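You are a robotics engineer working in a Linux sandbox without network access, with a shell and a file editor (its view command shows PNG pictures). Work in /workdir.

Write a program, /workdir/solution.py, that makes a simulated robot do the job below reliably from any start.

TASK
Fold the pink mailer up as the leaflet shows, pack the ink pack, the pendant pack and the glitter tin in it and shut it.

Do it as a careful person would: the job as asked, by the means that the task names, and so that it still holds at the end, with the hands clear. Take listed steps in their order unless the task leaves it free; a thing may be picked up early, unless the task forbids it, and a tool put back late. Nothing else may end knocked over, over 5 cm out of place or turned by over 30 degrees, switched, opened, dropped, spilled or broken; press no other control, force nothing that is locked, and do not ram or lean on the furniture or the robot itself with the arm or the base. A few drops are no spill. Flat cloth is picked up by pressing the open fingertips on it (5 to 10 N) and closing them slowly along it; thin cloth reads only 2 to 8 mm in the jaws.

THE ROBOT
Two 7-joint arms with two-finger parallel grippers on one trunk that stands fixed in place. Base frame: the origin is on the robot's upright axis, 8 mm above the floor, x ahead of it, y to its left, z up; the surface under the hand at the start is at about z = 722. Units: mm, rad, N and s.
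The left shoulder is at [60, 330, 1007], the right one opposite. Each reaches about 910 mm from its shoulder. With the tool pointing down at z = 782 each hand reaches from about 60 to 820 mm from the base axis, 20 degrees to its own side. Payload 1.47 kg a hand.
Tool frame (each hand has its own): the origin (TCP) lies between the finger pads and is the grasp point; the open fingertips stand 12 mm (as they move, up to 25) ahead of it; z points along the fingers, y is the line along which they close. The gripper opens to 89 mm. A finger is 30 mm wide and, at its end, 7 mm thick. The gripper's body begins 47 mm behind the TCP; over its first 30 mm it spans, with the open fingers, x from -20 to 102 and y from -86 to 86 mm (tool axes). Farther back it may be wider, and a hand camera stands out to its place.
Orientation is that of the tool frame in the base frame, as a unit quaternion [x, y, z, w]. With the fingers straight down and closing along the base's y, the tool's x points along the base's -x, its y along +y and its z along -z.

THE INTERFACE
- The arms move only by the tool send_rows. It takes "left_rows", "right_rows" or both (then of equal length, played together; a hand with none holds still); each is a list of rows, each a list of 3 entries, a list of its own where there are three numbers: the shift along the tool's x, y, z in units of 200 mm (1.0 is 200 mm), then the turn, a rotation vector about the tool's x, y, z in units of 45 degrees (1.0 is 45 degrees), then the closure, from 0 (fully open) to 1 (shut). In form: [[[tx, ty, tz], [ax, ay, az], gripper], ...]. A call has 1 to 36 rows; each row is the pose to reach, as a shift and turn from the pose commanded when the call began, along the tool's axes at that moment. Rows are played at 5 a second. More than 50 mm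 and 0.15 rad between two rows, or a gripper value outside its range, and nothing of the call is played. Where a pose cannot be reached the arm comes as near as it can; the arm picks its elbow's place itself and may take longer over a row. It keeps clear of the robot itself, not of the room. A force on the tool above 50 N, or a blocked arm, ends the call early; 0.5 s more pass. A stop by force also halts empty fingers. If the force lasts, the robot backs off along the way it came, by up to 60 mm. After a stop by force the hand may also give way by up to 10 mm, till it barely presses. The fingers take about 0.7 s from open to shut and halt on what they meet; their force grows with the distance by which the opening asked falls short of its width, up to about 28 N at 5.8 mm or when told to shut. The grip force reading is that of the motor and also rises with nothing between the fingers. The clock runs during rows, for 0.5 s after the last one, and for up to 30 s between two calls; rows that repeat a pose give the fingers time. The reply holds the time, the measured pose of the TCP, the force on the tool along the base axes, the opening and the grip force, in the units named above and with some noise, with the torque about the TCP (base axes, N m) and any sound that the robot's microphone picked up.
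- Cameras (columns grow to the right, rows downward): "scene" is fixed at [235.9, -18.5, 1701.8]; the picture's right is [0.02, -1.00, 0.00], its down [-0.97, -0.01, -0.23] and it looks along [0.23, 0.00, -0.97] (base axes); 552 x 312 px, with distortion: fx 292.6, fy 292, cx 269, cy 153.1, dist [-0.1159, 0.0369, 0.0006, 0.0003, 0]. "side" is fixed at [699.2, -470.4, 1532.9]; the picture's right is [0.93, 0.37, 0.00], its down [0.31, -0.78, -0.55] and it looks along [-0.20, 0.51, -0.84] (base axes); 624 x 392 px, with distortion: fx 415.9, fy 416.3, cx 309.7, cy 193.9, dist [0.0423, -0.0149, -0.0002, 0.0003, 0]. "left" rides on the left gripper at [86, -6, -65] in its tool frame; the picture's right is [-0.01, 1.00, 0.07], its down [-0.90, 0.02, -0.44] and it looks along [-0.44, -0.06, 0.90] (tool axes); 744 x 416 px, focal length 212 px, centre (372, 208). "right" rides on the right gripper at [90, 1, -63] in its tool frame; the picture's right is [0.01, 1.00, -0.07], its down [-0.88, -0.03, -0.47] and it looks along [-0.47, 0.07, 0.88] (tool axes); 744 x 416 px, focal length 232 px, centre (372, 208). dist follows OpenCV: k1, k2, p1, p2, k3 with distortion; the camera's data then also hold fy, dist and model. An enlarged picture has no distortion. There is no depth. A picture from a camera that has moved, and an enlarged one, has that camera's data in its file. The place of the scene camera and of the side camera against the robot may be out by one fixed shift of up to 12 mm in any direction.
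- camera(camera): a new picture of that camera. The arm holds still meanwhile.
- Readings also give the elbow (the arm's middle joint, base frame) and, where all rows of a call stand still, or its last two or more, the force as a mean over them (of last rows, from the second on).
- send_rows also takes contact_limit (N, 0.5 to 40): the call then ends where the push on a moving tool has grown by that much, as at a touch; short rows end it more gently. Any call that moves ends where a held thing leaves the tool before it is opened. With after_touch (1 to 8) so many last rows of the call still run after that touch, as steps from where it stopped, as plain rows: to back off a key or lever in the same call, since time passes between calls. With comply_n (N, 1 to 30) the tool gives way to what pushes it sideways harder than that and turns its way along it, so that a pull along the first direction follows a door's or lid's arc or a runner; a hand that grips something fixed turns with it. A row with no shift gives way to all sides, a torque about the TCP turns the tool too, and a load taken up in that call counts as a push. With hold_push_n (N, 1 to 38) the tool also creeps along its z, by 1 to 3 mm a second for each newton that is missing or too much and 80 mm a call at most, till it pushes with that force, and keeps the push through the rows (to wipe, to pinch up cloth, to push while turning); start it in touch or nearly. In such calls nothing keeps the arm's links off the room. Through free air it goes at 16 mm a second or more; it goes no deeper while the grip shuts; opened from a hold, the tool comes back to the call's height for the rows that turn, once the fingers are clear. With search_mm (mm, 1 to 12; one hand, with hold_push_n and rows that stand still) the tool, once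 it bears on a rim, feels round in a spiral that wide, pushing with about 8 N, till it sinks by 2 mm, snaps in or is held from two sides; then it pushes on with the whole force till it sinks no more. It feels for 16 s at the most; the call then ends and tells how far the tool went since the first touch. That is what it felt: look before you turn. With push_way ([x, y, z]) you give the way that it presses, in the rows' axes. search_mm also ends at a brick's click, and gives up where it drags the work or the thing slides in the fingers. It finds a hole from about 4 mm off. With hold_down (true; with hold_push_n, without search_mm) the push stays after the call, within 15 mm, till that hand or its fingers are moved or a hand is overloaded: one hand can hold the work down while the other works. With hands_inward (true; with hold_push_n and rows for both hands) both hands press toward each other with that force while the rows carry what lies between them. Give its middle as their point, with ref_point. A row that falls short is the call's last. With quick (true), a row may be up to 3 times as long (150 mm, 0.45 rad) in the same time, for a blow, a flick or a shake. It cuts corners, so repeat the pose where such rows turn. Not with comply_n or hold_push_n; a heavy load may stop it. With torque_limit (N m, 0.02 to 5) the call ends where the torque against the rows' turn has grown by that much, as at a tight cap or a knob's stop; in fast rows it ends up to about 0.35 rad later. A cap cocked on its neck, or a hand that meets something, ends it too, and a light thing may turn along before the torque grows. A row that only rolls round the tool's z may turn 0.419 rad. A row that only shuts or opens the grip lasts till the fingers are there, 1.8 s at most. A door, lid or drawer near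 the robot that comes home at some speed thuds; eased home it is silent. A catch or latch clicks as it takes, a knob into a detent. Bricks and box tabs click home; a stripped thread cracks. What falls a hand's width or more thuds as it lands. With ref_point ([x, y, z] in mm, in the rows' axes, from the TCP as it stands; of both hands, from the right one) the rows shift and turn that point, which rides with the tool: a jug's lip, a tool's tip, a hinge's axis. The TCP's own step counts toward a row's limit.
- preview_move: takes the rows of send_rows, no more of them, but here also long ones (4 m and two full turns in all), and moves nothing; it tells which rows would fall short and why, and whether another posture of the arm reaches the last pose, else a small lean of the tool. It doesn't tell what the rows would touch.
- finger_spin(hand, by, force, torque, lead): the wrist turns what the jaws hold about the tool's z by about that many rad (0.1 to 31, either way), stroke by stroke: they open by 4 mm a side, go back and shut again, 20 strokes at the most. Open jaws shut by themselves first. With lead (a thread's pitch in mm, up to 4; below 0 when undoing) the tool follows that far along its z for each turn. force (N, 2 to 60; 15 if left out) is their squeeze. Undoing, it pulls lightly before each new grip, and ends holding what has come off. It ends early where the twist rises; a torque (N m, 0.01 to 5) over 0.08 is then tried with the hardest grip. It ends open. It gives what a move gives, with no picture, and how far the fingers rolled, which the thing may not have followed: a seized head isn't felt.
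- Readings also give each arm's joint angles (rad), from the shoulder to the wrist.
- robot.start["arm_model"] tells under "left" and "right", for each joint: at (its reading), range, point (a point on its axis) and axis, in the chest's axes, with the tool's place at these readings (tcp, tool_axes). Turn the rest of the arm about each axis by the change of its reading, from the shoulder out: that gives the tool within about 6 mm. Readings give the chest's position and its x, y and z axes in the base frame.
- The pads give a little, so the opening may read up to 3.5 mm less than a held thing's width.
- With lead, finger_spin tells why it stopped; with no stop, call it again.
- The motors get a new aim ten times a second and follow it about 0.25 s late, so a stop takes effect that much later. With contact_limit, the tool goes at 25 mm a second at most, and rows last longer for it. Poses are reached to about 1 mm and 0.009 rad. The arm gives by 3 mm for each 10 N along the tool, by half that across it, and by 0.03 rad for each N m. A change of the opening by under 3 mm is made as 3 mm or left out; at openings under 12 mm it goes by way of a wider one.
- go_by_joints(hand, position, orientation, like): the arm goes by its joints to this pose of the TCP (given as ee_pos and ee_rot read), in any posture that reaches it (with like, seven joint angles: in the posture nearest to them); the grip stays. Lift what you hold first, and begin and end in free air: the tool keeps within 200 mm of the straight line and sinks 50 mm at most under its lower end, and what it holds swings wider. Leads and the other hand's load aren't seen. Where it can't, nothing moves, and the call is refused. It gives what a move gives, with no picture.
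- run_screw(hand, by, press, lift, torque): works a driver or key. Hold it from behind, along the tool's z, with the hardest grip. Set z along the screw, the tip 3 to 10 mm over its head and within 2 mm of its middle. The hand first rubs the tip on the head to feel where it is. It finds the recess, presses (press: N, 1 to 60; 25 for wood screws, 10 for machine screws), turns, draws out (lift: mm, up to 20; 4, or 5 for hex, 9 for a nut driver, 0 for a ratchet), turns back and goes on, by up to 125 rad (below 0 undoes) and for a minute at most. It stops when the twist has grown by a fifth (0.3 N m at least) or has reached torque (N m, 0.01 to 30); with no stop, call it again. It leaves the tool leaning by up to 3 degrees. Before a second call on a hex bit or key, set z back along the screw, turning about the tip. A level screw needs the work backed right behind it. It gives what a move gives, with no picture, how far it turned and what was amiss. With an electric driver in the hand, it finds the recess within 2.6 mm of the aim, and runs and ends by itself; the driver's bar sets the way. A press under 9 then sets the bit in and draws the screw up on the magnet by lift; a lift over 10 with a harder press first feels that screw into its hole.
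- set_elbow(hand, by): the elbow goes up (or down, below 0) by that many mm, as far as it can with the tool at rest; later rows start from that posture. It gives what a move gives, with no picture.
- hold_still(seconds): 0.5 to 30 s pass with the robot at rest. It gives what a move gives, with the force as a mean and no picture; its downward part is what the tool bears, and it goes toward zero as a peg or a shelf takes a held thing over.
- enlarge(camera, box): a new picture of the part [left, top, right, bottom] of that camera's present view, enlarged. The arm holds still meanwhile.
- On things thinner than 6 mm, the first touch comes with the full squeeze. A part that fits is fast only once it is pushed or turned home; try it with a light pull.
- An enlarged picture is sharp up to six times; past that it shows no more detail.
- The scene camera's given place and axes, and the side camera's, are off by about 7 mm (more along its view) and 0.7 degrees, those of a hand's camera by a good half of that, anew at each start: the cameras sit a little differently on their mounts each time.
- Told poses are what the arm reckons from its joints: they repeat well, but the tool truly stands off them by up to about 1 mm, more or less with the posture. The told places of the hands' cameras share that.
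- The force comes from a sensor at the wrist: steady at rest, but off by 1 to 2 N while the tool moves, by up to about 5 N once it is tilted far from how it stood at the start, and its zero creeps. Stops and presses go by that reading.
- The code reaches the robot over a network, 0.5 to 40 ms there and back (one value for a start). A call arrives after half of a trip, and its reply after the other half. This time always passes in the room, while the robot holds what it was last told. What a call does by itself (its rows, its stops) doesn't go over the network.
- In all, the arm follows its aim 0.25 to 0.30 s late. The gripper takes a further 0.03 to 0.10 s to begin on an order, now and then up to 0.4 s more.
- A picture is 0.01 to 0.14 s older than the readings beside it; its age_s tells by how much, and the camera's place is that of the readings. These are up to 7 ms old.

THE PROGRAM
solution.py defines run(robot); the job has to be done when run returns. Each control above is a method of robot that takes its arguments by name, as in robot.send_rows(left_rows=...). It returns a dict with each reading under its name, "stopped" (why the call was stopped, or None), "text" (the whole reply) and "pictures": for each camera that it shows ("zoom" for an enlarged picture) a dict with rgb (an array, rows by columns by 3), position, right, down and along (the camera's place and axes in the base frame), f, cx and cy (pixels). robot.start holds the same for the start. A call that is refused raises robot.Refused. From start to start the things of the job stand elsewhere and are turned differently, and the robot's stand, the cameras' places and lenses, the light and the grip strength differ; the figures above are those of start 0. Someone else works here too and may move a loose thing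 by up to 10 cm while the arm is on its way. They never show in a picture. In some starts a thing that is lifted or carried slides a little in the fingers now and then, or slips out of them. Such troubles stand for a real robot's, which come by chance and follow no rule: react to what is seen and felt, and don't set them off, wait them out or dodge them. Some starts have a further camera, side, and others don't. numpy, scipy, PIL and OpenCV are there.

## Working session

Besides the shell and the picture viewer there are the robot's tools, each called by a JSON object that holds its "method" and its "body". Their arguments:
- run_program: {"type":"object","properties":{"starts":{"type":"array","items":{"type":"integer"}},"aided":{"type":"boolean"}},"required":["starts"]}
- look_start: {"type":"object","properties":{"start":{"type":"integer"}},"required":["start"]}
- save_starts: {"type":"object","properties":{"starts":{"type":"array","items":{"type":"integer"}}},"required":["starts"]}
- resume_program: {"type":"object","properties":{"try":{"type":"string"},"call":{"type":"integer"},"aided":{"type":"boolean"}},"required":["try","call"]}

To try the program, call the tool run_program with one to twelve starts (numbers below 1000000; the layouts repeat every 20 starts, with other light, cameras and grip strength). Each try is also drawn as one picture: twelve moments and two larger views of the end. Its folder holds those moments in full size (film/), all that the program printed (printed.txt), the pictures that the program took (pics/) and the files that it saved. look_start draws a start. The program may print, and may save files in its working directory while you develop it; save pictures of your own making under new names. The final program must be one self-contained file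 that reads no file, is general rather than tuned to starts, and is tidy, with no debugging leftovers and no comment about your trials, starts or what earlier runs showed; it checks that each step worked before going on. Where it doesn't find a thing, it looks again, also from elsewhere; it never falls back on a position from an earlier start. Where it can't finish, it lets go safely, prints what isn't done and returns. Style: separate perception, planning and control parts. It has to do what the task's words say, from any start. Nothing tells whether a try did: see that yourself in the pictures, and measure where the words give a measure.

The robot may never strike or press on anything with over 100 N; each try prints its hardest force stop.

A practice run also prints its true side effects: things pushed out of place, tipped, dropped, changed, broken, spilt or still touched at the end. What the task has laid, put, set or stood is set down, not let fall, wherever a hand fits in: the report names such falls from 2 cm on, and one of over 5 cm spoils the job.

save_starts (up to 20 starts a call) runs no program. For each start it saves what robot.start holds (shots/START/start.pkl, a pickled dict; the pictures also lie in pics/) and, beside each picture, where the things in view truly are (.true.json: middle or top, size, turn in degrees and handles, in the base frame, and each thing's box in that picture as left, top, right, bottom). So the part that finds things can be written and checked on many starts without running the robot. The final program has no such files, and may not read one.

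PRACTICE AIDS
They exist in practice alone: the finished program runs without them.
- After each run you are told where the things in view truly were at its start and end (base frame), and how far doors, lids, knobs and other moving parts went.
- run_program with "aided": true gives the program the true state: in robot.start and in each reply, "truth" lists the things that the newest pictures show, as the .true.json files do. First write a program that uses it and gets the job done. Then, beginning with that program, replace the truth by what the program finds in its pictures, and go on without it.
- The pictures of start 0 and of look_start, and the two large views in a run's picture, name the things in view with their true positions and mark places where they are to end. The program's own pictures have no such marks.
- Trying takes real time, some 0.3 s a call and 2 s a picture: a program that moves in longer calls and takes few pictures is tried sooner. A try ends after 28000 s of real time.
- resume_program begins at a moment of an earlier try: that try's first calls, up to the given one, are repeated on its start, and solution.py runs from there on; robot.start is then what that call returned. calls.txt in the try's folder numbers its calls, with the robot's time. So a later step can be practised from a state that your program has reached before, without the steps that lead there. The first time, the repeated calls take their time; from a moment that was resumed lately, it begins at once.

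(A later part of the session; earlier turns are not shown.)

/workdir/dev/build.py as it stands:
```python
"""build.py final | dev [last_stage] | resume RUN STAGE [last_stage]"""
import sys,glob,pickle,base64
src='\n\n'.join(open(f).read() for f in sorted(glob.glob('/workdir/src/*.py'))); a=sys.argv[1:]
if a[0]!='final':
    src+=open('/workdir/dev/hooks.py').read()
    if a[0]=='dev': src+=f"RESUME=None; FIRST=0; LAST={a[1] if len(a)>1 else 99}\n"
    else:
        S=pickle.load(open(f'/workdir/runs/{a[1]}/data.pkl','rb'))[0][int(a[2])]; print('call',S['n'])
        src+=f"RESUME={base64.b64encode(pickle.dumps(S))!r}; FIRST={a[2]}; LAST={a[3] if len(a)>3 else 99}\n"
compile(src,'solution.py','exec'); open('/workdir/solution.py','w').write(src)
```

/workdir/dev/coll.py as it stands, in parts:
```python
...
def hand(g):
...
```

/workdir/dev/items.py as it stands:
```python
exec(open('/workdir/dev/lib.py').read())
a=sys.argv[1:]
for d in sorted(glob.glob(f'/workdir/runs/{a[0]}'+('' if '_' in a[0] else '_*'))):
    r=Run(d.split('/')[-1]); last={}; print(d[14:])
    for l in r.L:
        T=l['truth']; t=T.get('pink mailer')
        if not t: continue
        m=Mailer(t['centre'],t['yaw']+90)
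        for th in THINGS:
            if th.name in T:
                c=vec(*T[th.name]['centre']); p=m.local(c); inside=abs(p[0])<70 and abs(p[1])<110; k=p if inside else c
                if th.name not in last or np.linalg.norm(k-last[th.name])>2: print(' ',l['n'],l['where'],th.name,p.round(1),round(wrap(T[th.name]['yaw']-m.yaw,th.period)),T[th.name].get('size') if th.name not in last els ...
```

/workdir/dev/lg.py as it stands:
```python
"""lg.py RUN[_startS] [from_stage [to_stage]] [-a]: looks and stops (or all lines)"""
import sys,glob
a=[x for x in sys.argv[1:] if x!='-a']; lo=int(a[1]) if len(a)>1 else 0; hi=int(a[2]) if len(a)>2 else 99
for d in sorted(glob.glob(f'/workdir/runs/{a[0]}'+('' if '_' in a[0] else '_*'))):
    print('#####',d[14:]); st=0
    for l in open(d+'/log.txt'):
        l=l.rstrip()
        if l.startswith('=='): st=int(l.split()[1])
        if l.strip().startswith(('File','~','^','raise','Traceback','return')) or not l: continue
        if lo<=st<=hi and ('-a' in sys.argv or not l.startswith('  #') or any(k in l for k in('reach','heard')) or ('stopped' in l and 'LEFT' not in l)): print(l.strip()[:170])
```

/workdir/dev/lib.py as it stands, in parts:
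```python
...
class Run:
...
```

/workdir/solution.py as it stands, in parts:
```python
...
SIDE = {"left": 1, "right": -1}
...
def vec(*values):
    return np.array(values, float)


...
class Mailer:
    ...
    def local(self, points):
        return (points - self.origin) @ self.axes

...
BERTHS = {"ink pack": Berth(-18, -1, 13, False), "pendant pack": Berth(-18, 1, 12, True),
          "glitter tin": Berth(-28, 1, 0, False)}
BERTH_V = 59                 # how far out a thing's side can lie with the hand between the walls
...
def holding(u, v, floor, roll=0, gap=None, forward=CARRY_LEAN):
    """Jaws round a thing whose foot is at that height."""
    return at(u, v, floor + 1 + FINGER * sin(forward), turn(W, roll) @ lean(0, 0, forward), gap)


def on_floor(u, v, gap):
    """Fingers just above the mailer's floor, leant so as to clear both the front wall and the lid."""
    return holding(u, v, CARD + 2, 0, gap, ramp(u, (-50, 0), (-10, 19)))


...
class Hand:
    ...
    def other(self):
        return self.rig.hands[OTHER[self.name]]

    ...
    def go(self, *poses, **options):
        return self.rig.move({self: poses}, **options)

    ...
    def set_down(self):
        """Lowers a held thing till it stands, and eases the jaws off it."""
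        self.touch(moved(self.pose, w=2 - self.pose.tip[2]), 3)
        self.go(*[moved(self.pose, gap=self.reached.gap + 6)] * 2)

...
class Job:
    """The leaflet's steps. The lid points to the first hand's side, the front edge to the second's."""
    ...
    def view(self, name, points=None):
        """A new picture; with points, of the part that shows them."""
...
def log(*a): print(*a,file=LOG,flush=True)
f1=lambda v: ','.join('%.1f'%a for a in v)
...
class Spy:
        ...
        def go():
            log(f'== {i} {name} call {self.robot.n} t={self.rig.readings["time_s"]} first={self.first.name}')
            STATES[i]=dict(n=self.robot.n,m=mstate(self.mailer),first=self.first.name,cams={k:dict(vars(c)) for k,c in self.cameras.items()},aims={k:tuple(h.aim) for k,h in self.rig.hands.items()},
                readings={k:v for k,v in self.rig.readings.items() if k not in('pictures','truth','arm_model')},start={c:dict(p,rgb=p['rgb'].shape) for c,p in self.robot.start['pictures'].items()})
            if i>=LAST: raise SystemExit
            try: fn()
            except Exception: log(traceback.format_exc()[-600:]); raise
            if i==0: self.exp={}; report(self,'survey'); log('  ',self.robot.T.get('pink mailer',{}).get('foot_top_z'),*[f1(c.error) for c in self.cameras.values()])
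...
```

```bash
cd /workdir; python3 dev/build.py resume 043_start5 8 9; cat >> solution.py <<'EOF'

def _set_in(self, hand, thing):
    def peek(tag):
        self.robot.T.clear(); self.view(hand.name); self.view(hand.other.name); T=self.robot.T; m=self.mailer
        log('PEEK',tag,self.robot.n,*[f"{k}:{f1(m.local(vec(*T[k]['centre'])))} y{T[k]['yaw']} {T[k].get('now','')}" for k in('pink mailer','pendant pack','lid') if k in T])
    berth = BERTHS[thing.name]
    v = berth.side * SIDE[hand.name] * (BERTH_V - thing.width / 2)
    hand.go(holding(-26, 200, 40), holding(-26, 175, 86), holding(-26, v, 86), holding(berth.u, v, 60), holding(berth.u, v, 32))
    is_held = hand.is_holding
    if is_held:
        hand.set_down()
        if berth.pushed_back:
            peek('down')
            hand.go(on_floor(-50, v, None),step=6); peek('front')
            hand.go(*[on_floor(-50, v, 24)] * 3); peek('shut')
            for u in (-37,-24,-10):
                hand.go(on_floor(u, v, 24), step=6); peek(u)
            hand.go(holding(berth.u, v, 6), holding(berth.u, v, 28), step=15); peek('up')
            raise SystemExit
        hand.go(holding(berth.u, v, 6), holding(berth.u, v, 28), step=15)
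    hand.go(holding(-26, v, 40), holding(-28, v, 100))
    return is_held
Job.set_in=_set_in
EOF
```

```text
call 223
```

{"method": "resume_program", "body": {"try": "043_start5", "call": 223, "aided": true}}

```text
start 5: the program ran to its end; ended at 402 s after 63 calls; force stops 0; side effects: the hand isn't clear of gift pendant; picture: runs/044_start5/film.png
truly, at the start (base frame, mm): pink mailer middle [405.0, -71.0, 737.0], turned -91.0 degrees; ink pack middle [552.0, -334.0, 744.0], turned -53.0 degrees; pink mailer inside top [409.0, -71.0, 738.0], turned -91.0 degrees; pendant pack middle [633.0, 235.0, 744.0], turned 128.0 degrees; glitter tin middle [505.0, 194.0, 744.0], turned -177.0 degrees; pink mailer left inner wall middle [407.0, 151.0, 737.0], turned to 0.0 degrees (shut 90.0, open 0.0); pink mailer left wall top middle [406.0, 114.0, 737.0], turned to 0.0 degrees (shut 90.0, open 0.0); pink mailer left outer wall middle [406.0, 77.0, 737.0], turned to 0.0 degrees (shut 90.0, open 0.0); pink mailer left back ear middle [510.0, 71.0, 737.0], turned to 0.0 degrees (shut 90.0, open 0.0); pink mailer left front ear middle [302.0, 73.0, 737.0], turned to -0.0 degrees (shut 90.0, open 0.0); pink mailer right outer wall middle [403.0, -218.0, 737.0], turned to 0.0 degrees (shut 90.0, open 0.0); pink mailer right back ear middle [508.0, -214.0, 737.0], turned to 0.0 degrees (shut 90.0, open 0.0); pink mailer right wall top middle [403.0, -255.0, 737.0], turned to 0.0 degrees (shut 90.0, open 0.0); pink mailer back wall middle [510.0, -72.0, 737.0], turned to -0.0 degrees (shut 90.0, open 0.0); pink mailer right inner wall middle [403.0, -292.0, 737.0], turned to 0.0 degrees (shut 90.0, open 0.0); pink mailer left lid wing middle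 [617.0, 55.0, 737.0], turned to 0.0 degrees (shut 90.0, open 0.0)
truly, at the end (base frame, mm): pink mailer middle [417.0, -70.0, 737.0], turned -89.0 degrees; ink pack middle [415.0, -107.0, 747.0], turned -179.0 degrees; pink mailer inside top [421.0, -70.0, 738.0], turned -89.0 degrees; pendant pack middle [412.0, -36.0, 747.0], turned -179.0 degrees; glitter tin middle [505.0, 194.0, 744.0], turned -177.0 degrees; pink mailer front wall middle [345.0, -72.0, 771.0], turned to 89.1 degrees (shut 90.0, open 0.0); pink mailer left inner wall middle [415.0, 36.0, 771.0], turned to 89.7 degrees (shut 90.0, open 0.0); pink mailer left front ear middle [375.0, 39.0, 770.0], turned to 89.6 degrees (shut 90.0, open 0.0); pink mailer left outer wall middle [415.0, 43.0, 771.0], turned to 89.6 degrees (shut 90.0, open 0.0); pink mailer left wall top middle [415.0, 40.0, 805.0], turned to 89.7 degrees (shut 90.0, open 0.0); pink mailer left back ear middle [454.0, 41.0, 770.0], turned to 89.6 degrees (shut 90.0, open 0.0); pink mailer back wall middle [489.0, -69.0, 771.0], turned to 89.1 degrees (shut 90.0, open 0.0); pink mailer right inner wall middle [420.0, -177.0, 771.0], turned to 87.0 degrees (shut 90.0, open 0.0); pink mailer right front ear middle [380.0, -181.0, 770.0], turned to 89.6 degrees (shut 90.0, open 0.0); pink mailer right outer wall middle [420.0, -184.0, 771.0], turned to 89.6 degrees (shut 90.0, open 0.0); pink mailer lid middle [491.0, -69.0, 875.0], turned to -0.4 degrees (shut 90.0, open 0.0)
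truly, parts that move: pink mailer left inner wall turns from 90 (shut) to 0 (open) degrees: 0 at the start, 0 to 109.7 on the way, 89.7 at the end; pink mailer left wall top turns from 90 (shut) to 0 (open) degrees: 0 at the start, 0 to 91 on the way, 89.7 at the end; pink mailer left outer wall turns from 90 (shut) to 0 (open) degrees: 0 at the start, 0 to 90.4 on the way, 89.6 at the end; pink mailer left back ear turns from 90 (shut) to 0 (open) degrees: 0 at the start, -10.2 to 90.9 on the way, 89.6 at the end; pink mailer left front ear turns from 90 (shut) to 0 (open) degrees: -0 at the start, -15.4 to 90 on the way, 89.6 at the end; pink mailer right outer wall turns from 90 (shut) to 0 (open) degrees: 0 at the start, -0.1 to 90.4 on the way, 89.6 at the end; pink mailer right back ear turns from 90 (shut) to 0 (open) degrees: 0 at the start, -10.2 to 91.3 on the way, 89.6 at the end; pink mailer right wall top turns from 90 (shut) to 0 (open) degrees: 0 at the start, -0.2 to 96 on the way, 92.4 at the end
```

```bash
cd /workdir; grep -E "PEEK|set_in|pack l" runs/044_start5/log.txt | cut -c1-170; ls runs/044_start5/pics | tail -16
```

```text
  #282 pack l -18,33,37 F -1,-1,-0 gap 50.4  
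  #283 pack l -18,33,10 e 0.2,-0.4,7.7 F -1,-0,0 gap 50.4 TOUCH 
  #284 pack l -18,33,10 F -1,-0,-0 gap 56.4  
    and self.set_in(hand, thing))
  File "solution.py", line 1606, in _set_in
    log('PEEK',tag,self.robot.n,*[f"{k}:{f1(m.local(vec(*T[k]['centre'])))} y{T[k]['yaw']} {T[k].get('now','')}" for k in('pink mailer','pendant pack','lid') if k in T])
    and self.set_in(hand, thing))
  File "solution.py", line 1606, in _set_in
    log('PEEK',tag,self.robot.n,*[f"{k}:{f1(m.local(vec(*T[k]['centre'])))} y{T[k]['yaw']} {T[k].get('now','')}" for k in('pink mailer','pendant pack','lid') if k in T])
306_zoom.json
306_zoom.png
308_zoom.json
308_zoom.png
314_zoom.json
314_zoom.png
315_zoom.json
315_zoom.png
316_zoom.json
316_zoom.png
317_zoom.json
317_zoom.png
322_zoom.json
322_zoom.png
323_zoom.json
323_zoom.png
```

```bash
cd /workdir; tail -2 runs/044_start5/log.txt; sed -i "s/y{T\[k\]\['yaw'\]}/y{T[k].get('yaw')}/" solution.py; grep -n "PEEK" solution.py
```

```text
KeyError: 'yaw'

1598:        log('PEEK',tag,self.robot.n,*[f"{k}:{f1(m.local(vec(*T[k]['centre'])))} y{T[k].get('yaw')} {T[k].get('now','')}" for k in('pink mailer','pendant pack','lid') if k in T])
```

{"method": "resume_program", "body": {"try": "043_start5", "call": 223, "aided": true}}

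```text
start 5: the program ran to its end; ended at 411 s after 81 calls; force stops 0; side effects: the hand isn't clear of gift pendant; picture: runs/045_start5/film.png
truly, at the start (base frame, mm): pink mailer middle [405.0, -71.0, 737.0], turned -91.0 degrees; ink pack middle [552.0, -334.0, 744.0], turned -53.0 degrees; pink mailer inside top [409.0, -71.0, 738.0], turned -91.0 degrees; pendant pack middle [633.0, 235.0, 744.0], turned 128.0 degrees; glitter tin middle [505.0, 194.0, 744.0], turned -177.0 degrees; pink mailer left inner wall middle [407.0, 151.0, 737.0], turned to 0.0 degrees (shut 90.0, open 0.0); pink mailer left wall top middle [406.0, 114.0, 737.0], turned to 0.0 degrees (shut 90.0, open 0.0); pink mailer left outer wall middle [406.0, 77.0, 737.0], turned to 0.0 degrees (shut 90.0, open 0.0); pink mailer left back ear middle [510.0, 71.0, 737.0], turned to 0.0 degrees (shut 90.0, open 0.0); pink mailer left front ear middle [302.0, 73.0, 737.0], turned to -0.0 degrees (shut 90.0, open 0.0); pink mailer right outer wall middle [403.0, -218.0, 737.0], turned to 0.0 degrees (shut 90.0, open 0.0); pink mailer right back ear middle [508.0, -214.0, 737.0], turned to 0.0 degrees (shut 90.0, open 0.0); pink mailer right wall top middle [403.0, -255.0, 737.0], turned to 0.0 degrees (shut 90.0, open 0.0); pink mailer back wall middle [510.0, -72.0, 737.0], turned to -0.0 degrees (shut 90.0, open 0.0); pink mailer right inner wall middle [403.0, -292.0, 737.0], turned to 0.0 degrees (shut 90.0, open 0.0); pink mailer left lid wing middle [617.0, 55.0, 737.0], turned to 0.0 degrees (shut 90.0, open 0.0)
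truly, at the end (base frame, mm): pink mailer middle [437.0, -67.0, 737.0], turned -90.0 degrees; ink pack middle [432.0, -103.0, 747.0], turned 180.0 degrees; pink mailer inside top [441.0, -67.0, 738.0], turned -90.0 degrees; pendant pack middle [444.0, -32.0, 747.0], turned -179.0 degrees; glitter tin middle [505.0, 194.0, 744.0], turned -177.0 degrees; pink mailer front wall middle [364.0, -67.0, 771.0], turned to 89.1 degrees (shut 90.0, open 0.0); pink mailer left inner wall middle [436.0, 40.0, 771.0], turned to 89.7 degrees (shut 90.0, open 0.0); pink mailer left wall top middle [436.0, 44.0, 805.0], turned to 89.6 degrees (shut 90.0, open 0.0); pink mailer left outer wall middle [436.0, 47.0, 771.0], turned to 89.6 degrees (shut 90.0, open 0.0); pink mailer left back ear middle [476.0, 43.0, 770.0], turned to 89.6 degrees (shut 90.0, open 0.0); pink mailer back wall middle [508.0, -67.0, 771.0], turned to 89.3 degrees (shut 90.0, open 0.0); pink mailer right front ear middle [397.0, -177.0, 770.0], turned to 89.6 degrees (shut 90.0, open 0.0); pink mailer right inner wall middle [437.0, -173.0, 771.0], turned to 87.0 degrees (shut 90.0, open 0.0); pink mailer right wall top middle [437.0, -177.0, 805.0], turned to 92.4 degrees (shut 90.0, open 0.0); pink mailer lid middle [510.0, -67.0, 875.0], turned to -0.4 degrees (shut 90.0, open 0.0); pink mailer right outer wall middle [437.0, -180.0, 771.0], turned to 89.6 degrees (shut 90.0, open 0.0)
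truly, parts that move: pink mailer left inner wall turns from 90 (shut) to 0 (open) degrees: 0 at the start, 0 to 89.7 on the way, 89.7 at the end; pink mailer left wall top turns from 90 (shut) to 0 (open) degrees: 0 at the start, 0 to 89.7 on the way, 89.6 at the end; pink mailer left outer wall turns from 90 (shut) to 0 (open) degrees: 0 at the start, 0 to 89.6 on the way, 89.6 at the end; pink mailer left back ear turns from 90 (shut) to 0 (open) degrees: 0 at the start, 0 to 89.6 on the way, 89.6 at the end; pink mailer left front ear turns from 90 (shut) to 0 (open) degrees: -0 at the start, -0 to 89.6 on the way, 89.6 at the end; pink mailer right outer wall turns from 90 (shut) to 0 (open) degrees: 0 at the start, 0 to 89.6 on the way, 89.6 at the end; pink mailer right back ear turns from 90 (shut) to 0 (open) degrees: 0 at the start, 0 to 89.6 on the way, 89.6 at the end; pink mailer right wall top turns from 90 (shut) to 0 (open) degrees: 0 at the start, 0 to 92.4 on the way, 92.4 at the end
```

```bash
cd /workdir; grep -E "PEEK|set_in|pack l" runs/045_start5/log.txt | cut -c1-170; ls runs/045_start5/pics/*.png | tail -14 > /tmp/l; python3 - <<'EOF'
import cv2,numpy as np
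f=[l.strip() for l in open('/tmp/l')]
ims=[cv2.imread(x) for x in f]
print([i.shape for i in ims[:2]])
cv2.imwrite('/workdir/v/b.png',np.vstack([np.hstack(ims[i:i+2]) for i in (4,8,10)]))
EOF
```

```text
  #282 pack l -18,34,37 F -0,-0,-0 gap 50.4  
  #283 pack l -18,34,10 e 0.2,0.2,7.5 F -0,0,0 gap 50.4 TOUCH 
  #284 pack l -18,34,10 F -0,-1,-0 gap 56.4  
PEEK down 286 pink mailer:-1.5,1.7,3.2 y-89.0  pendant pack:-5.6,36.8,13.2 y-179.0  lid:72.6,1.8,141.2 yNone -0.5
  #287 pack l -50,33,6 F 0,0,-0 gap 56.4  
PEEK front 289 pink mailer:-1.5,1.7,3.2 y-89.0  pendant pack:-5.6,36.8,13.2 y-179.0 
  #290 pack l -50,32,8 e 0.2,-1.2,1.7 F 0,-1,2 gap 24.0  
PEEK shut 292 pink mailer:-1.4,3.7,3.2 y-89.0  pendant pack:-5.6,37.8,13.2 y-179.0 
  #293 pack l -38,32,9 F -3,-0,5 gap 23.5  
PEEK -37 295 pink mailer:6.5,2.5,3.2 y-90.0  pendant pack:3.4,37.6,13.2 y-179.0 
  #296 pack l -25,33,11 F -2,-1,4 gap 23.5  
PEEK -24 298 pink mailer:15.6,3.3,3.2 y-90.0  pendant pack:16.5,38.3,13.2 y-179.0 
  #299 pack l -11,33,12 F -3,-1,6 gap 23.5  
PEEK -10 301 pink mailer:21.6,3.1,3.2 y-90.0  pendant pack:29.4,37.9,13.2 y-179.0 
  #302 pack l -18,33,33 F -0,-1,-1 gap 23.5  
PEEK up 304 pink mailer:18.6,4.2,3.2 y-90.0  pendant pack:26.5,39.0,13.2 y-179.0  lid:91.6,2.4,141.2 yNone -0.4
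[(416, 744, 3), (416, 744, 3)]
```

View /workdir/v/b.png

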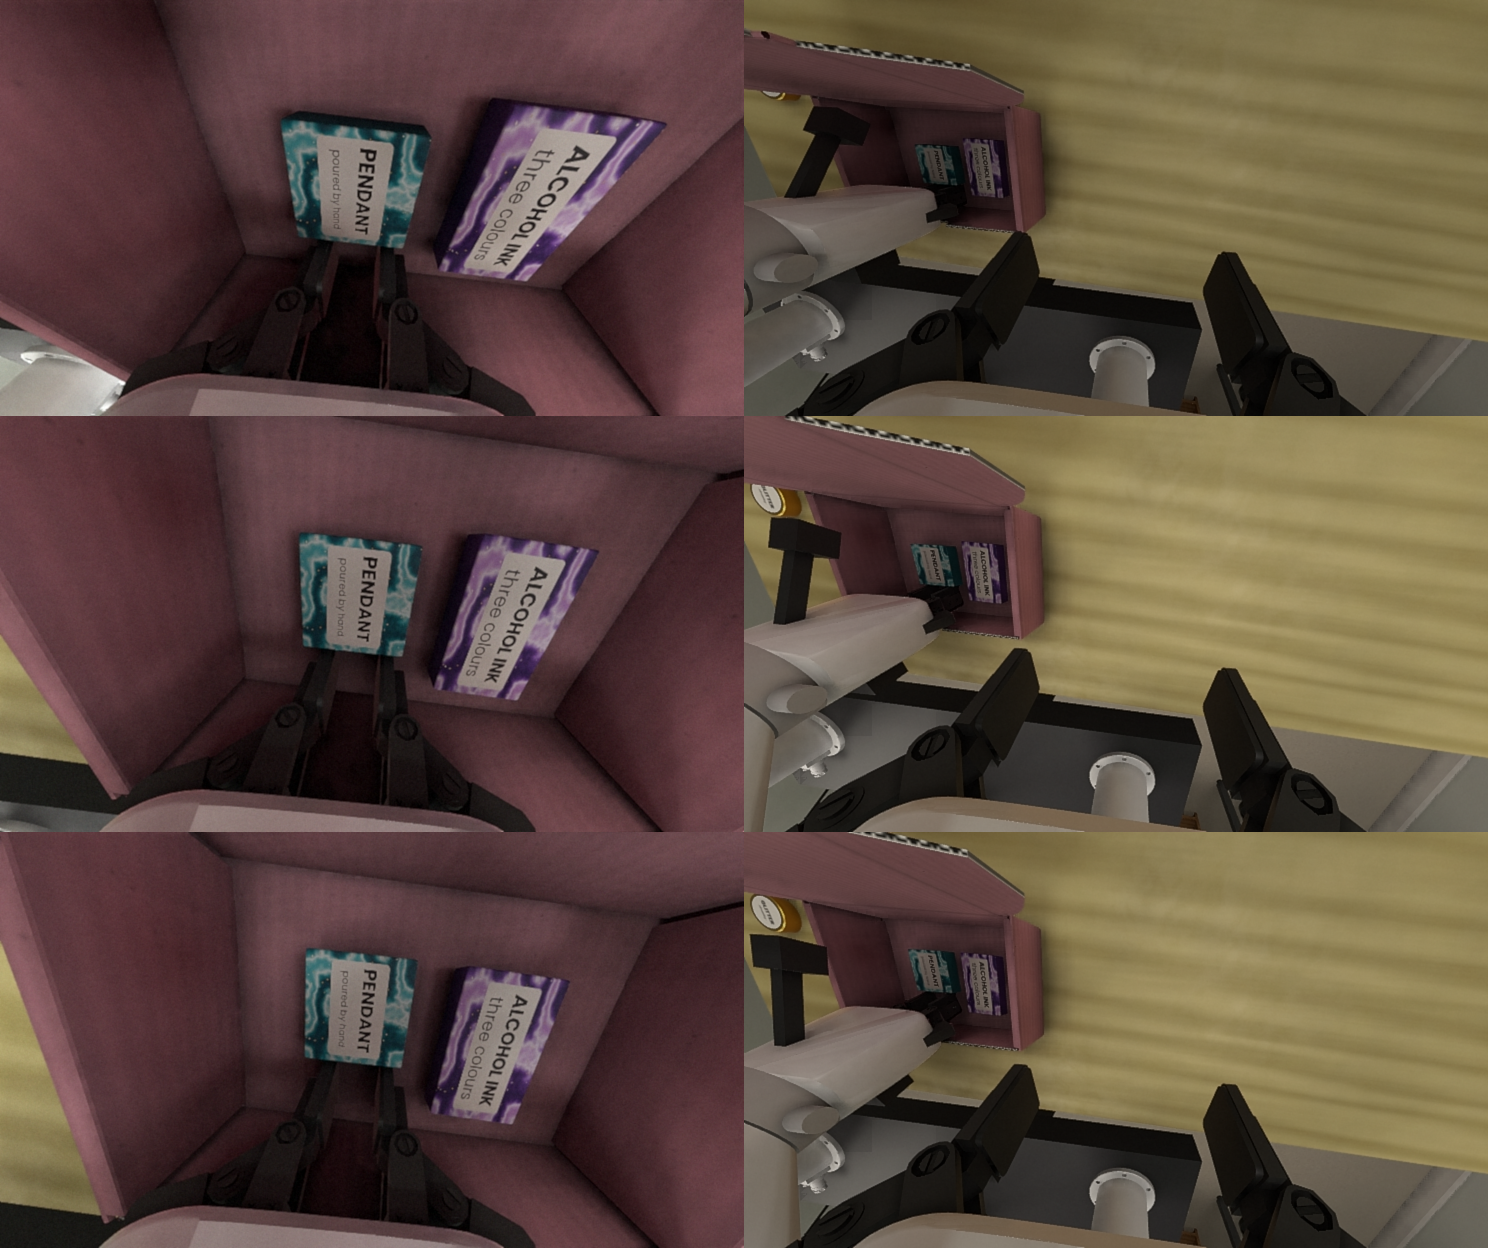

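```bash
cd /workdir; cat > /tmp/z.py <<'EOF'
exec(open('/workdir/dev/lib.py').read())
for d in sorted(glob.glob('/workdir/runs/04[0-3]_*')):
    try: r=Run(d.split('/')[-1])
    except Exception as e: continue
    zs=[(l['truth']['pink mailer']['centre'][2]-l['after'][0][2]) for l in r.L if 'pink mailer' in l['truth'] and l['where']=='find_things']
    t=[l['truth']['pink mailer'] for l in r.L if 'pink mailer' in l['truth']]
    tl=[l for l in open(d+'/log.txt') if 'survey' in l and 'TOUCH' in l]
    if zs: print(d[14:],np.round(np.mean(zs),1),t[0].get('foot_top_z'),round(r.L[0]['after'][0][2],1),round(r.L[-1]['after'][0][2],1),tl[0].strip() if tl else '')
EOF
python3 /tmp/z.py; grep -h "set_in.*gap 2[34]" runs/04[13]*/log.txt | grep -- "-1[01]," 
```

```text
042_start15 2.6 [723.0, 726.0] 722.4 722.7 
043_start10 2.6 [737.0, 740.0] 736.0 735.4 #13 survey r 15,20,6 e 0.3,0.1,22.6 F -0,0,0 TOUCH
043_start2 1.9 [736.0, 739.0] 735.2 735.1 #13 survey l 15,19,4 e 0.0,-1.0,21.3 F -0,0,0 TOUCH
043_start4 2.2 [726.0, 729.0] 725.1 724.7 #13 survey r 16,21,4 e 0.5,0.6,21.2 F -0,0,0 q7=166 el 233,-268,1241 TOUCH
043_start5 3.2 [735.0, 738.0] 733.8 734.0 #13 survey l 14,19,2 e -0.6,-0.7,19.5 F 0,-0,1 TOUCH
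043_start6 1.8 [736.0, 739.0] 735.4 735.4 #13 survey r 14,20,3 e -0.6,-0.2,20.4 F 0,0,1 TOUCH
043_start7 2.9 [734.0, 737.0] 733.4 733.3 #13 survey l 15,20,5 e -0.2,-0.3,22.5 F -0,0,1 TOUCH
043_start8 3.1 [722.0, 725.0] 721.2 720.9 #13 survey l 16,20,4 e 0.7,-0.3,20.7 F -0,0,0 TOUCH
043_start9 1.7 [731.0, 734.0] 730.3 730.5 #13 survey r 15,20,4 e -0.1,-0.4,21.6 F 0,-0,1 TOUCH
  #273 set_in l -11,33,10 F -1,-0,0 gap 24.1  
  #271 set_in l -10,33,11 F -0,-0,0 gap 24.5  
  #272 set_in l -10,33,11 F 0,-1,1 gap 24.3  
  #311 set_in l -11,34,11 F -0,-1,0 gap 24.1  
  #287 set_in l -11,34,11 F -0,-0,-0 gap 24.4  
  #292 set_in l -10,34,10 F 0,-0,0 gap 23.9  
  #285 set_in l -10,33,13 F -3,0,4 gap 23.5  
  #288 set_in l -10,34,11 F -0,0,0 gap 23.6  
  #288 set_in l -10,33,11 F -1,0,-0 gap 24.1  
  #316 set_in l -10,34,11 F -0,-0,-0 gap 24.6  
  #294 set_in l -10,34,10 F -0,1,0 gap 24.0  
```

```bash
cd /workdir; python3 dev/lg.py 042_start15 8 8 -a | cut -c1-120 | grep -vE "SPOT.*(pendant|glitter)" | head -90; python3 dev/items.py 042
```

```text
##### 042_start15
== 8 packing the things call 229 t=330.0 first=left
#230 find_things l -9,260,340 F 0,-1,-0 gap 34.5
#232 find_things l -11,240,189 F -0,0,-1
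#232 find_things r -10,239,190 F 0,0,1
#235 LOOK find_things c0.79 441,-92,722 19.5 err 0.8,-0.9 -0.5
SPOT 236 scene3 ink pack 0.31 err 0.1,-0.5 -4
#239 find_things l 110,290,201 F -0,-0,-0
#239 find_things r 109,290,199 F -0,0,2
SPOT 236 scene6 ink pack 0.92 err 0.1,-0.5 -4
#243 find_things l -10,240,190 F 0,0,-1
#243 find_things r -10,241,190 F -0,0,1
#244 pick_up r 230,218,62 e 0.9,-0.7,1.5 F 0,1,1
SPOT 245 right1 ink pack 0.94 err 0.1,-0.5 -1
#246 pick_up r 229,219,28 F 0,1,1 gap 71.5
SPOT 247 right1 ink pack 0.94 err 0.1,-0.5 -1
#248 pick_up r 228,219,6 F 0,1,1 gap 71.5
#249 pick_up r 228,219,6 F -0,0,2 gap 46.0
#250 pick_up r 228,218,33 F 1,1,0 gap 46.0
#251 pick_up r 170,245,33 F -0,0,1 gap 45.5
#252 bring_alongside r -21,215,33 F -0,0,1 gap 34.5 stopped in row 6 (right hand): LEFT
#253 bring_alongside r -19,215,33 F 0,0,1 gap 34.5
#256 LOOK bring_alongside c0.75 434,-95,722 16.4 err 1.0,-0.6 0.4
SPOT 257 right1 ink pack 0.13 err -45.8,-1.5 -2
#258 bring_alongside r -0,214,5 e 0.1,0.4,3.0 F 0,0,1 gap 34.7 TOUCH
#259 bring_alongside r -0,214,5 F 0,0,1 gap 40.5
#260 bring_alongside r -1,214,45 F 0,0,1 gap 40.7
#261 pack r -11,240,189 F -0,0,1
#262 find_things l -10,240,190 F -0,0,-0
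#262 find_things r -9,240,190 F -0,0,1
#265 LOOK find_things c0.79 434,-95,722 16.4 err 1.3,-0.5 0.4
SPOT 266 scene3 ink pack 0.82 err -0.5,-0.2 -2
#269 pick_up r 62,240,60 F 0,0,1
SPOT 270 right1 ink pack 0.93 err -0.5,-0.2 1
#271 pick_up r 62,241,27 F 0,0,1 gap 70.8
SPOT 272 right1 ink pack 0.93 err -0.5,-0.2 1
#273 pick_up r 62,240,6 F 0,0,1 gap 70.8
#274 pick_up r 62,241,6 F 0,0,2 gap 46.0
#275 pick_up r 62,241,33 F 0,0,1 gap 34.7 stopped in row 2 (right hand): LEFT
#276 pick_up r 62,241,33 F 0,0,1 gap 34.7
#277 pick_up r 170,245,33 F -0,0,1 gap 34.7
#278 pack r -10,241,190 F 0,0,1
#279 find_things l -10,240,190 F 0,0,-1
#279 find_things r -10,239,191 F 0,0,1
#282 LOOK find_things c0.79 418,-101,722 7.5 err 0.5,-1.6 0.5
SPOT 283 scene3 ink pack 0.82 err -1.4,-0.8 -2
#286 pick_up r 113,224,56 F 0,0,0
SPOT 287 right1 ink pack 0.94 err -1.4,0.2 1
#288 pick_up r 114,224,24 F 0,0,1 gap 69.7
SPOT 289 right1 ink pack 0.94 err -0.4,0.2 1
#290 pick_up r 115,224,1 F -0,-0,1 gap 69.7
#291 pick_up r 115,224,1 F -0,0,1 gap 46.0
#292 pick_up r 115,224,28 F 0,0,0 gap 46.0
#293 pick_up r 170,245,29 F -0,0,-0 gap 46.0
#294 bring_alongside r -20,215,29 F 0,-0,0 gap 46.0
#295 bring_alongside r -20,214,2 F 0,0,0 gap 46.0
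#296 bring_alongside r -20,215,3 F 0,-0,0 gap 51.5
#297 bring_alongside r -20,215,43 F 0,0,0 gap 51.5
#298 pack r -10,239,190 F 0,1,1
#299 find_things l -10,240,190 F -0,0,-0
#299 find_things r -10,240,190 F 0,0,1
#302 LOOK find_things c0.82 418,-100,722 7.5 err 1.0,-1.3 0.5
SPOT 303 scene3 ink pack 0.87 err -0.8,-1.6 2
#306 pick_up r -21,218,60 F 0,0,1
SPOT 307 right1 ink pack 0.93 err 0.2,0.4 -1
#308 pick_up r -21,214,27 F -0,0,1 gap 70.4
SPOT 309 right1 ink pack 0.95 err 0.2,0.4 -1
#310 pick_up r -19,214,5 F 0,0,1 gap 70.4
#311 pick_up r -20,214,5 F 1,1,2 gap 46.0
#312 pick_up r -20,214,33 F 0,0,1 gap 46.0
#313 pick_up r -20,245,33 F 0,0,1 gap 46.0
#314 bring_alongside r -20,215,34 F 0,0,1 gap 46.0
#317 LOOK bring_alongside c0.83 418,-100,722 7.6 err 0.9,-1.4 0.6
SPOT 318 right1 ink pack 0.71 err 0.4,-0.3 1
#319 set_in r -16,36,37 e 1.6,0.2,-0.1 F 0,0,1 gap 46.0
#320 set_in r -17,36,8 e -0.2,0.6,6.3 F 0,1,1 gap 45.5 TOUCH
#321 set_in r -17,36,8 F 1,0,1 gap 51.5
#322 set_in r -19,35,34 F 0,0,1 gap 51.5
#323 set_in r -28,35,105 F 0,0,1 gap 51.5
#324 pack r -10,240,190 F 0,0,1
#325 find_things l -10,240,189 F 0,0,-0
#325 find_things r -10,240,190 F 0,0,1
#328 LOOK find_things c0.83 418,-100,722 7.5 err 1.0,-1.4 0.5
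SPOT 329 scene3 ink pack 0.94 err -0.9,1.4 1
#332 find_things l -11,240,190 F 0,0,-0
#332 find_things r -10,239,190 F 0,0,1
#335 LOOK find_things c0.83 418,-100,722 7.4 err 1.0,-1.3 0.4
SPOT 336 scene3 ink pack 0.94 err -0.8,-4.6 1
#339 find_things l 110,290,200 F -0,0,-0
#339 find_things r 111,290,200 F 1,1,2
042_start15
  235 find_things ink pack [ 235.1 -231.3    7. ] -52 [79.0, 47.0, 17.0]
  235 find_things pendant pack [384.8 200.5   7. ] 15 [51.0, 51.0, 18.0]
  235 find_things glitter tin [159.2 259.2   6. ] -2 [46.0, 46.0, 16.0]
  256 bring_alongside ink pack [  77.9 -239.8    7. ] 4 
  302 find_things ink pack [  -4.4 -216.1    7. ] 0 
  317 bring_alongside ink pack [  -4.4 -216.1   35. ] 1 
  328 find_things ink pack [ -3.6 -37.8  10. ] 1 
  355 bring_alongside pendant pack [ -8.  213.6  35. ] 0 
  367 find_things pendant pack [31.2 32.4 10. ] 1 
  388 find_things glitter tin [219.2 308.6   6. ] -4 
  403 bring_alongside glitter tin [-20.1 214.   35. ] 3 
  414 find_things glitter tin [-27.1  33.6   9. ] 3 
  490 shut_lid pendant pack [30.8 34.4 10. ] 0 
  490 shut_lid glitter tin [-28.1  37.5   9. ] 2 
```

```bash
cd /workdir; cat dev/dry.py; cat dev/grasps.py
```

```text
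"""Kinematic dry run of the job: catches code errors, hand-hand/table/panel contacts of the non-finger parts and joint limits."""
from lib import *
import lib,coll,kin,inspect
class Fake:
    class Refused(Exception): pass
    def __init__(s,st):
        s.start=st; s.r={k:v for k,v in st.items()}; s.t=0; s.n=0; s.rows=[]
    def go_by_joints(s,**k): return s.r
    def hold_still(s,**k): pass
    def send_rows(s,left_rows=None,right_rows=None,**k):
        s.n+=1; base={h:(vec(*s.r[h+'_ee_pos']),Rotation.from_quat(s.r[h+'_ee_rot']).as_matrix()) for h in HANDS}; s.t+=.5+.2*len(left_rows or right_rows)
        fr=[f for f in inspect.stack(0) if f.filename.endswith('50_job.py') and f.function!='both'][0]; s.r=dict(s.r,stopped=None,text='')
        for i in range(len(left_rows or right_rows)):
            for h,rows in(('left',left_rows),('right',right_rows)):
                if rows:
                    p,R=base[h]; p1=p+R@rows[i][0]*200; R1=Rotation.from_matrix(R)*Rotation.from_rotvec(vec(*rows[i][1])*45,degrees=True)
                    assert np.linalg.norm(p1-s.r[h+'_ee_pos'])<50 and (Rotation.from_quat(s.r[h+'_ee_rot']).inv()*R1).magnitude()<.15
                    s.r[h+'_ee_pos'],s.r[h+'_ee_rot'],s.r[h+'_finger_gap']=p1,R1.as_quat(),max(89*(1-rows[i][2]),s.thick or {'grip_side_wall':9,'pinch_side_wall':9,'attempt':3}.get(fr.function,0))
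                    s.job.rig.readings=s.r; s.rows.append((f'{fr.function}:{fr.lineno}',h,{n:x.measured() for n,x in s.job.rig.hands.items()},s.job.mailer))
                    if 'contact_limit' in k and s.job.rig.hands[h].reached.tip[2]<=3: s.r['stopped']=f'row {i+1}'; return s.r
        return s.r
REAL=lib.learn_colours
def dry(i):
    custom=None; SV=type('V',(),dict(clutter=lambda s,p:0))()
    if isinstance(i,str) and ',' in i: custom=vec(*map(float,i.split(','))); i=3
    i=int(i); _,st,O,yaw=LAY[i]; M0=Mailer(O,yaw)
    if custom is not None: O,yaw=vec(*custom[:2],O[2]),custom[2]
    f=Fake(st); f.thick=0; job=f.job=Job(f); M=Mailer(O,yaw)
    T={t['name']:t for g in glob.glob(f'/workdir/shots/{i}/pics/*.true.json') for t in json.load(open(g))['things']}
    if custom is None: vs=shot(i)[1]; REAL(vs,M); SV=vs[0]
    for t in THINGS: T[t.name]['centre']=M.world(M0.local(vec(*T[t.name]['centre'])))
    job.view=lambda *a:SV; lib.sweep_for_mailer=lambda *a:(1,M); lib.learn_colours=lambda *a:0; lib.calibrate=lambda *a:M
    lib.spot_thing=lambda v,t,mid,reach,*a:Sighting(1,mid if reach==40 else vec(*T[t.name]['centre'][:2],O[2]),T[t.name]['yaw'])
    def look(e=None,*a,**k): job.rig.frame=job.mailer.bent(e or {}); return job.mailer.bends
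    job.look=look; pk=job.pack
    def pack(t,*a): f.thick=t.width; pk(t,*a); f.thick=0; T[t.name]['centre']=O
    job.pack=pack; job.is_packed=lambda *a:True
    for k,(n,fn) in enumerate(job.stages()): fn()
    return f
LAY=list(kin.layouts())
if sys.argv[1]=='c':
    f=dry(int(sys.argv[2])); print(f.n,'calls',f.t,'s',f.job.first.name); out={}
    for w,h,P,m in f.rows:
        wp=lambda p:(m.local(p.tip),m.axes.T@p.axes,1-p.gap/89)
        ang={''.join(x[0] for x in k.replace('outer','o w').replace('ledge','w t').replace('inner','i w').replace('wing','l w').split()).upper():v for k,v in m.bends.items() if ' ' in k}|dict(FW=m.bends['front'],BW=m.bends['back'],L=m.bends['lid'],TF=m.bends['flap'])
        far=np.linalg.norm(P['left'].tip-P['right'].tip)>260
        for k,d in coll.near(wp(P[h]),ang,4,None if far else wp(P[OTHER[h]])).items():
            if not k.startswith(('tip','fing')) or 'other' in k: out.setdefault((w,h[0]),set()).add(k.replace('+','').replace('-',''))
    for k,v in out.items(): print(*k,*sorted(v))
elif sys.argv[1]=='p':
    out={}
    for i in map(int,sys.argv[2:]):
        f=dry(i)
        for w,h,P,m in f.rows:
            p=P[h]; S=vec(60,330*SIDE[h],1007); c=p.tip-272*p.axes[:,2]; d=np.linalg.norm(c-S)
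            pts=np.vstack([block_points(b) for b in hand_blocks(p.gap)[:6]])@p.axes.T+p.tip; low=pts[pts[:,2]<1060]
            b=np.linalg.norm((low-S)[:,:2],axis=1).min() if len(low) else 999
            e=p.axes.T@(S+vec(-30,50*SIDE[h],285)-c); q7=abs(np.degrees(np.arctan2(e[1],e[0])))
            tag=f"{i}{'F' if h==f.job.first.name else 'S'}"
            for k,v,lim in(('d',d,235),('b',b,160),('q',q7,22)):
                if v<lim: o=out.setdefault(w,{}); o[k,tag]=min(o.get((k,tag),999),v)
    for w,o in sorted(out.items(),key=lambda e:int(e[0].split(':')[1])): print(w,*[f'{k}{v:.0f}@{t}' for (k,t),v in sorted(o.items())])
elif sys.argv[1]=='a':
    from multiprocessing import Pool
    unit=lambda v:v/np.linalg.norm(v,axis=-1,keepdims=True); dot=lambda a,b:(a*b).sum(-1,keepdims=True)
    def arm(h,tips,R,sw):
        S=vec(60,330*SIDE[h],1007); z=R[:,:,2]; J=tips-272*z; Wc=J-76*unit((J-S)-dot(J-S,z)*z)
        for _ in range(8):
            d=np.linalg.norm(Wc-S,axis=1,keepdims=True); n=(Wc-S)/d; dd=d.clip(60,648.9); a=(298**2-351.5**2+dd**2)/(2*dd); up=unit(W-n*n[:,2:]); o=np.cross(up,n)*SIDE[h]
            e=up*cos(sw)+o*sin(sw); E=S+n*a+e*np.sqrt((298**2-a**2).clip(0)); g=unit(Wc-E); k=unit(e-dot(e,g)*g); f=g*cos(12.7)-k*sin(12.7); x=unit(f-dot(f,z)*z); Wc=.5*Wc+.5*(J-76*x)
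        q7=np.degrees(np.arctan2(dot(-x,R[:,:,1]),dot(-x,R[:,:,0])))[:,0]
        return dict(up=(S+0*E,E),fore=(Wc-343*f,Wc),l6=(Wc,J),l7=(J-z*40,tips-z*175),grip=(tips-z*175,tips-z*85),cam=(tips+R@(60,0,-115),tips+R@(100,0,-105))),d[:,0],abs(q7)
    def one(i):
        f=dry(i); out={}; t=np.linspace(0,1,12)[None,:,None]; hs=np.array([r[1] for r in f.rows])
        def note(k,vals,bad,lo=True):
            for j in np.flatnonzero(bad):
                key=(f.rows[j][0],k,f"{i}{'F' if hs[j]==f.job.first.name else 'S'}"); out[key]=(min if lo else max)(out.get(key,vals[j]),vals[j])
        for sw,lim in((0,95),(-30,65)):
            A={h:arm(h,np.array([r[2][h].tip for r in f.rows]),np.array([r[2][h].axes for r in f.rows]),sw) for h in HANDS}
            pts=[np.concatenate([a[:,None]+t*(b-a)[:,None] for a,b in A[h][0].values()],1).astype(np.float32) for h in HANDS]
            dm=np.array([np.linalg.norm(a[:,None]-b,axis=-1).min() for a,b in zip(*pts)]); note('A' if sw==0 else 'a',dm,dm<lim)
            if sw==0:
                for h in HANDS: note('far',A[h][1],(hs==h)&(A[h][1]>635),False); note('near',A[h][1],(hs==h)&(A[h][1]<175)); note('q',A[h][2],(hs==h)&(A[h][2]<5))
        return out
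    L=[x for a in sys.argv[2:] for x in (map(str,range(20)) if a=='all' else [a])]; res={}
    for o in Pool(4).map(one,L):
        for (w,k,t),v in o.items(): res.setdefault(w,{}).setdefault(k,[]).append((v*(-1 if k=='far' else 1),t))
    for w,o in sorted(res.items(),key=lambda e:int(e[0].split(':')[1])): print(w,*[k+' '+' '.join(f'{abs(v):.0f}@{t}' for v,t in sorted(vs)[:3])+(f' +{len(vs)-3}' if len(vs)>3 else '')+';' for k,vs in o.items()])
from lib import *
ims=[]
for i in range(20):
    st,vs,T,M=shot(i); learn_colours(vs,M); out=[]; v=vs[0]; k=3; im=cv2.resize(np.uint8(v.rgb[...,::-1]),None,fx=k,fy=k,interpolation=cv2.INTER_CUBIC); calibrate(vs,M,.05)
    B=BLANK.bent({n:90 for n in PANELS if n not in('floor','lid','flap') and 'wing' not in n})
    for t in THINGS:
        loc=lambda t:M.local(vec(*T[t.name]['centre'])); s=np.sign(loc(t)[1]); mi=np.diag((1,s,1.)); place=(mi@loc(t))[:2]; sh=mi@M.local(vec(60,330*s,1007)); cl=lambda p:v.clutter(M.world(p@mi)); t0=time.time()
        r,f=choose_grasp(t,place,(T[t.name]['yaw']-M.yaw)*s,sh,B,[((mi@loc(o))[:2],np.hypot(o.length,o.width)/2) for o in THINGS if o!=t],cl)
        p=over_thing(t,place,0,r,f); out.append('%4.0f/%3d c%.2f o%2.0f'%(r,f,cl(block_points((60,135,-45,45,-130,-70),12)@p.axes.T+p.tip),overreach(p,sh)))
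        for b in hand_blocks(70)[4:5]+hand_blocks(70)[6:8]+hand_blocks(70)[-2:]: cv2.polylines(im,[cv2.convexHull(np.int32(v.project(M.world((block_points(b)@p.axes.T+p.tip)@mi))[0]*k+1))],True,(0,255,0),1)
    print(i,*out,sep=' | ')
    c=np.int32(v.project(M.world((300,0,0)))[0]*k)
    if i in map(int,sys.argv[1:]): ims.append(im[max(0,c[1]-150):c[1]+130,c[0]-330:c[0]+330])
print(time.time()-t0); montage(ims,2)
```

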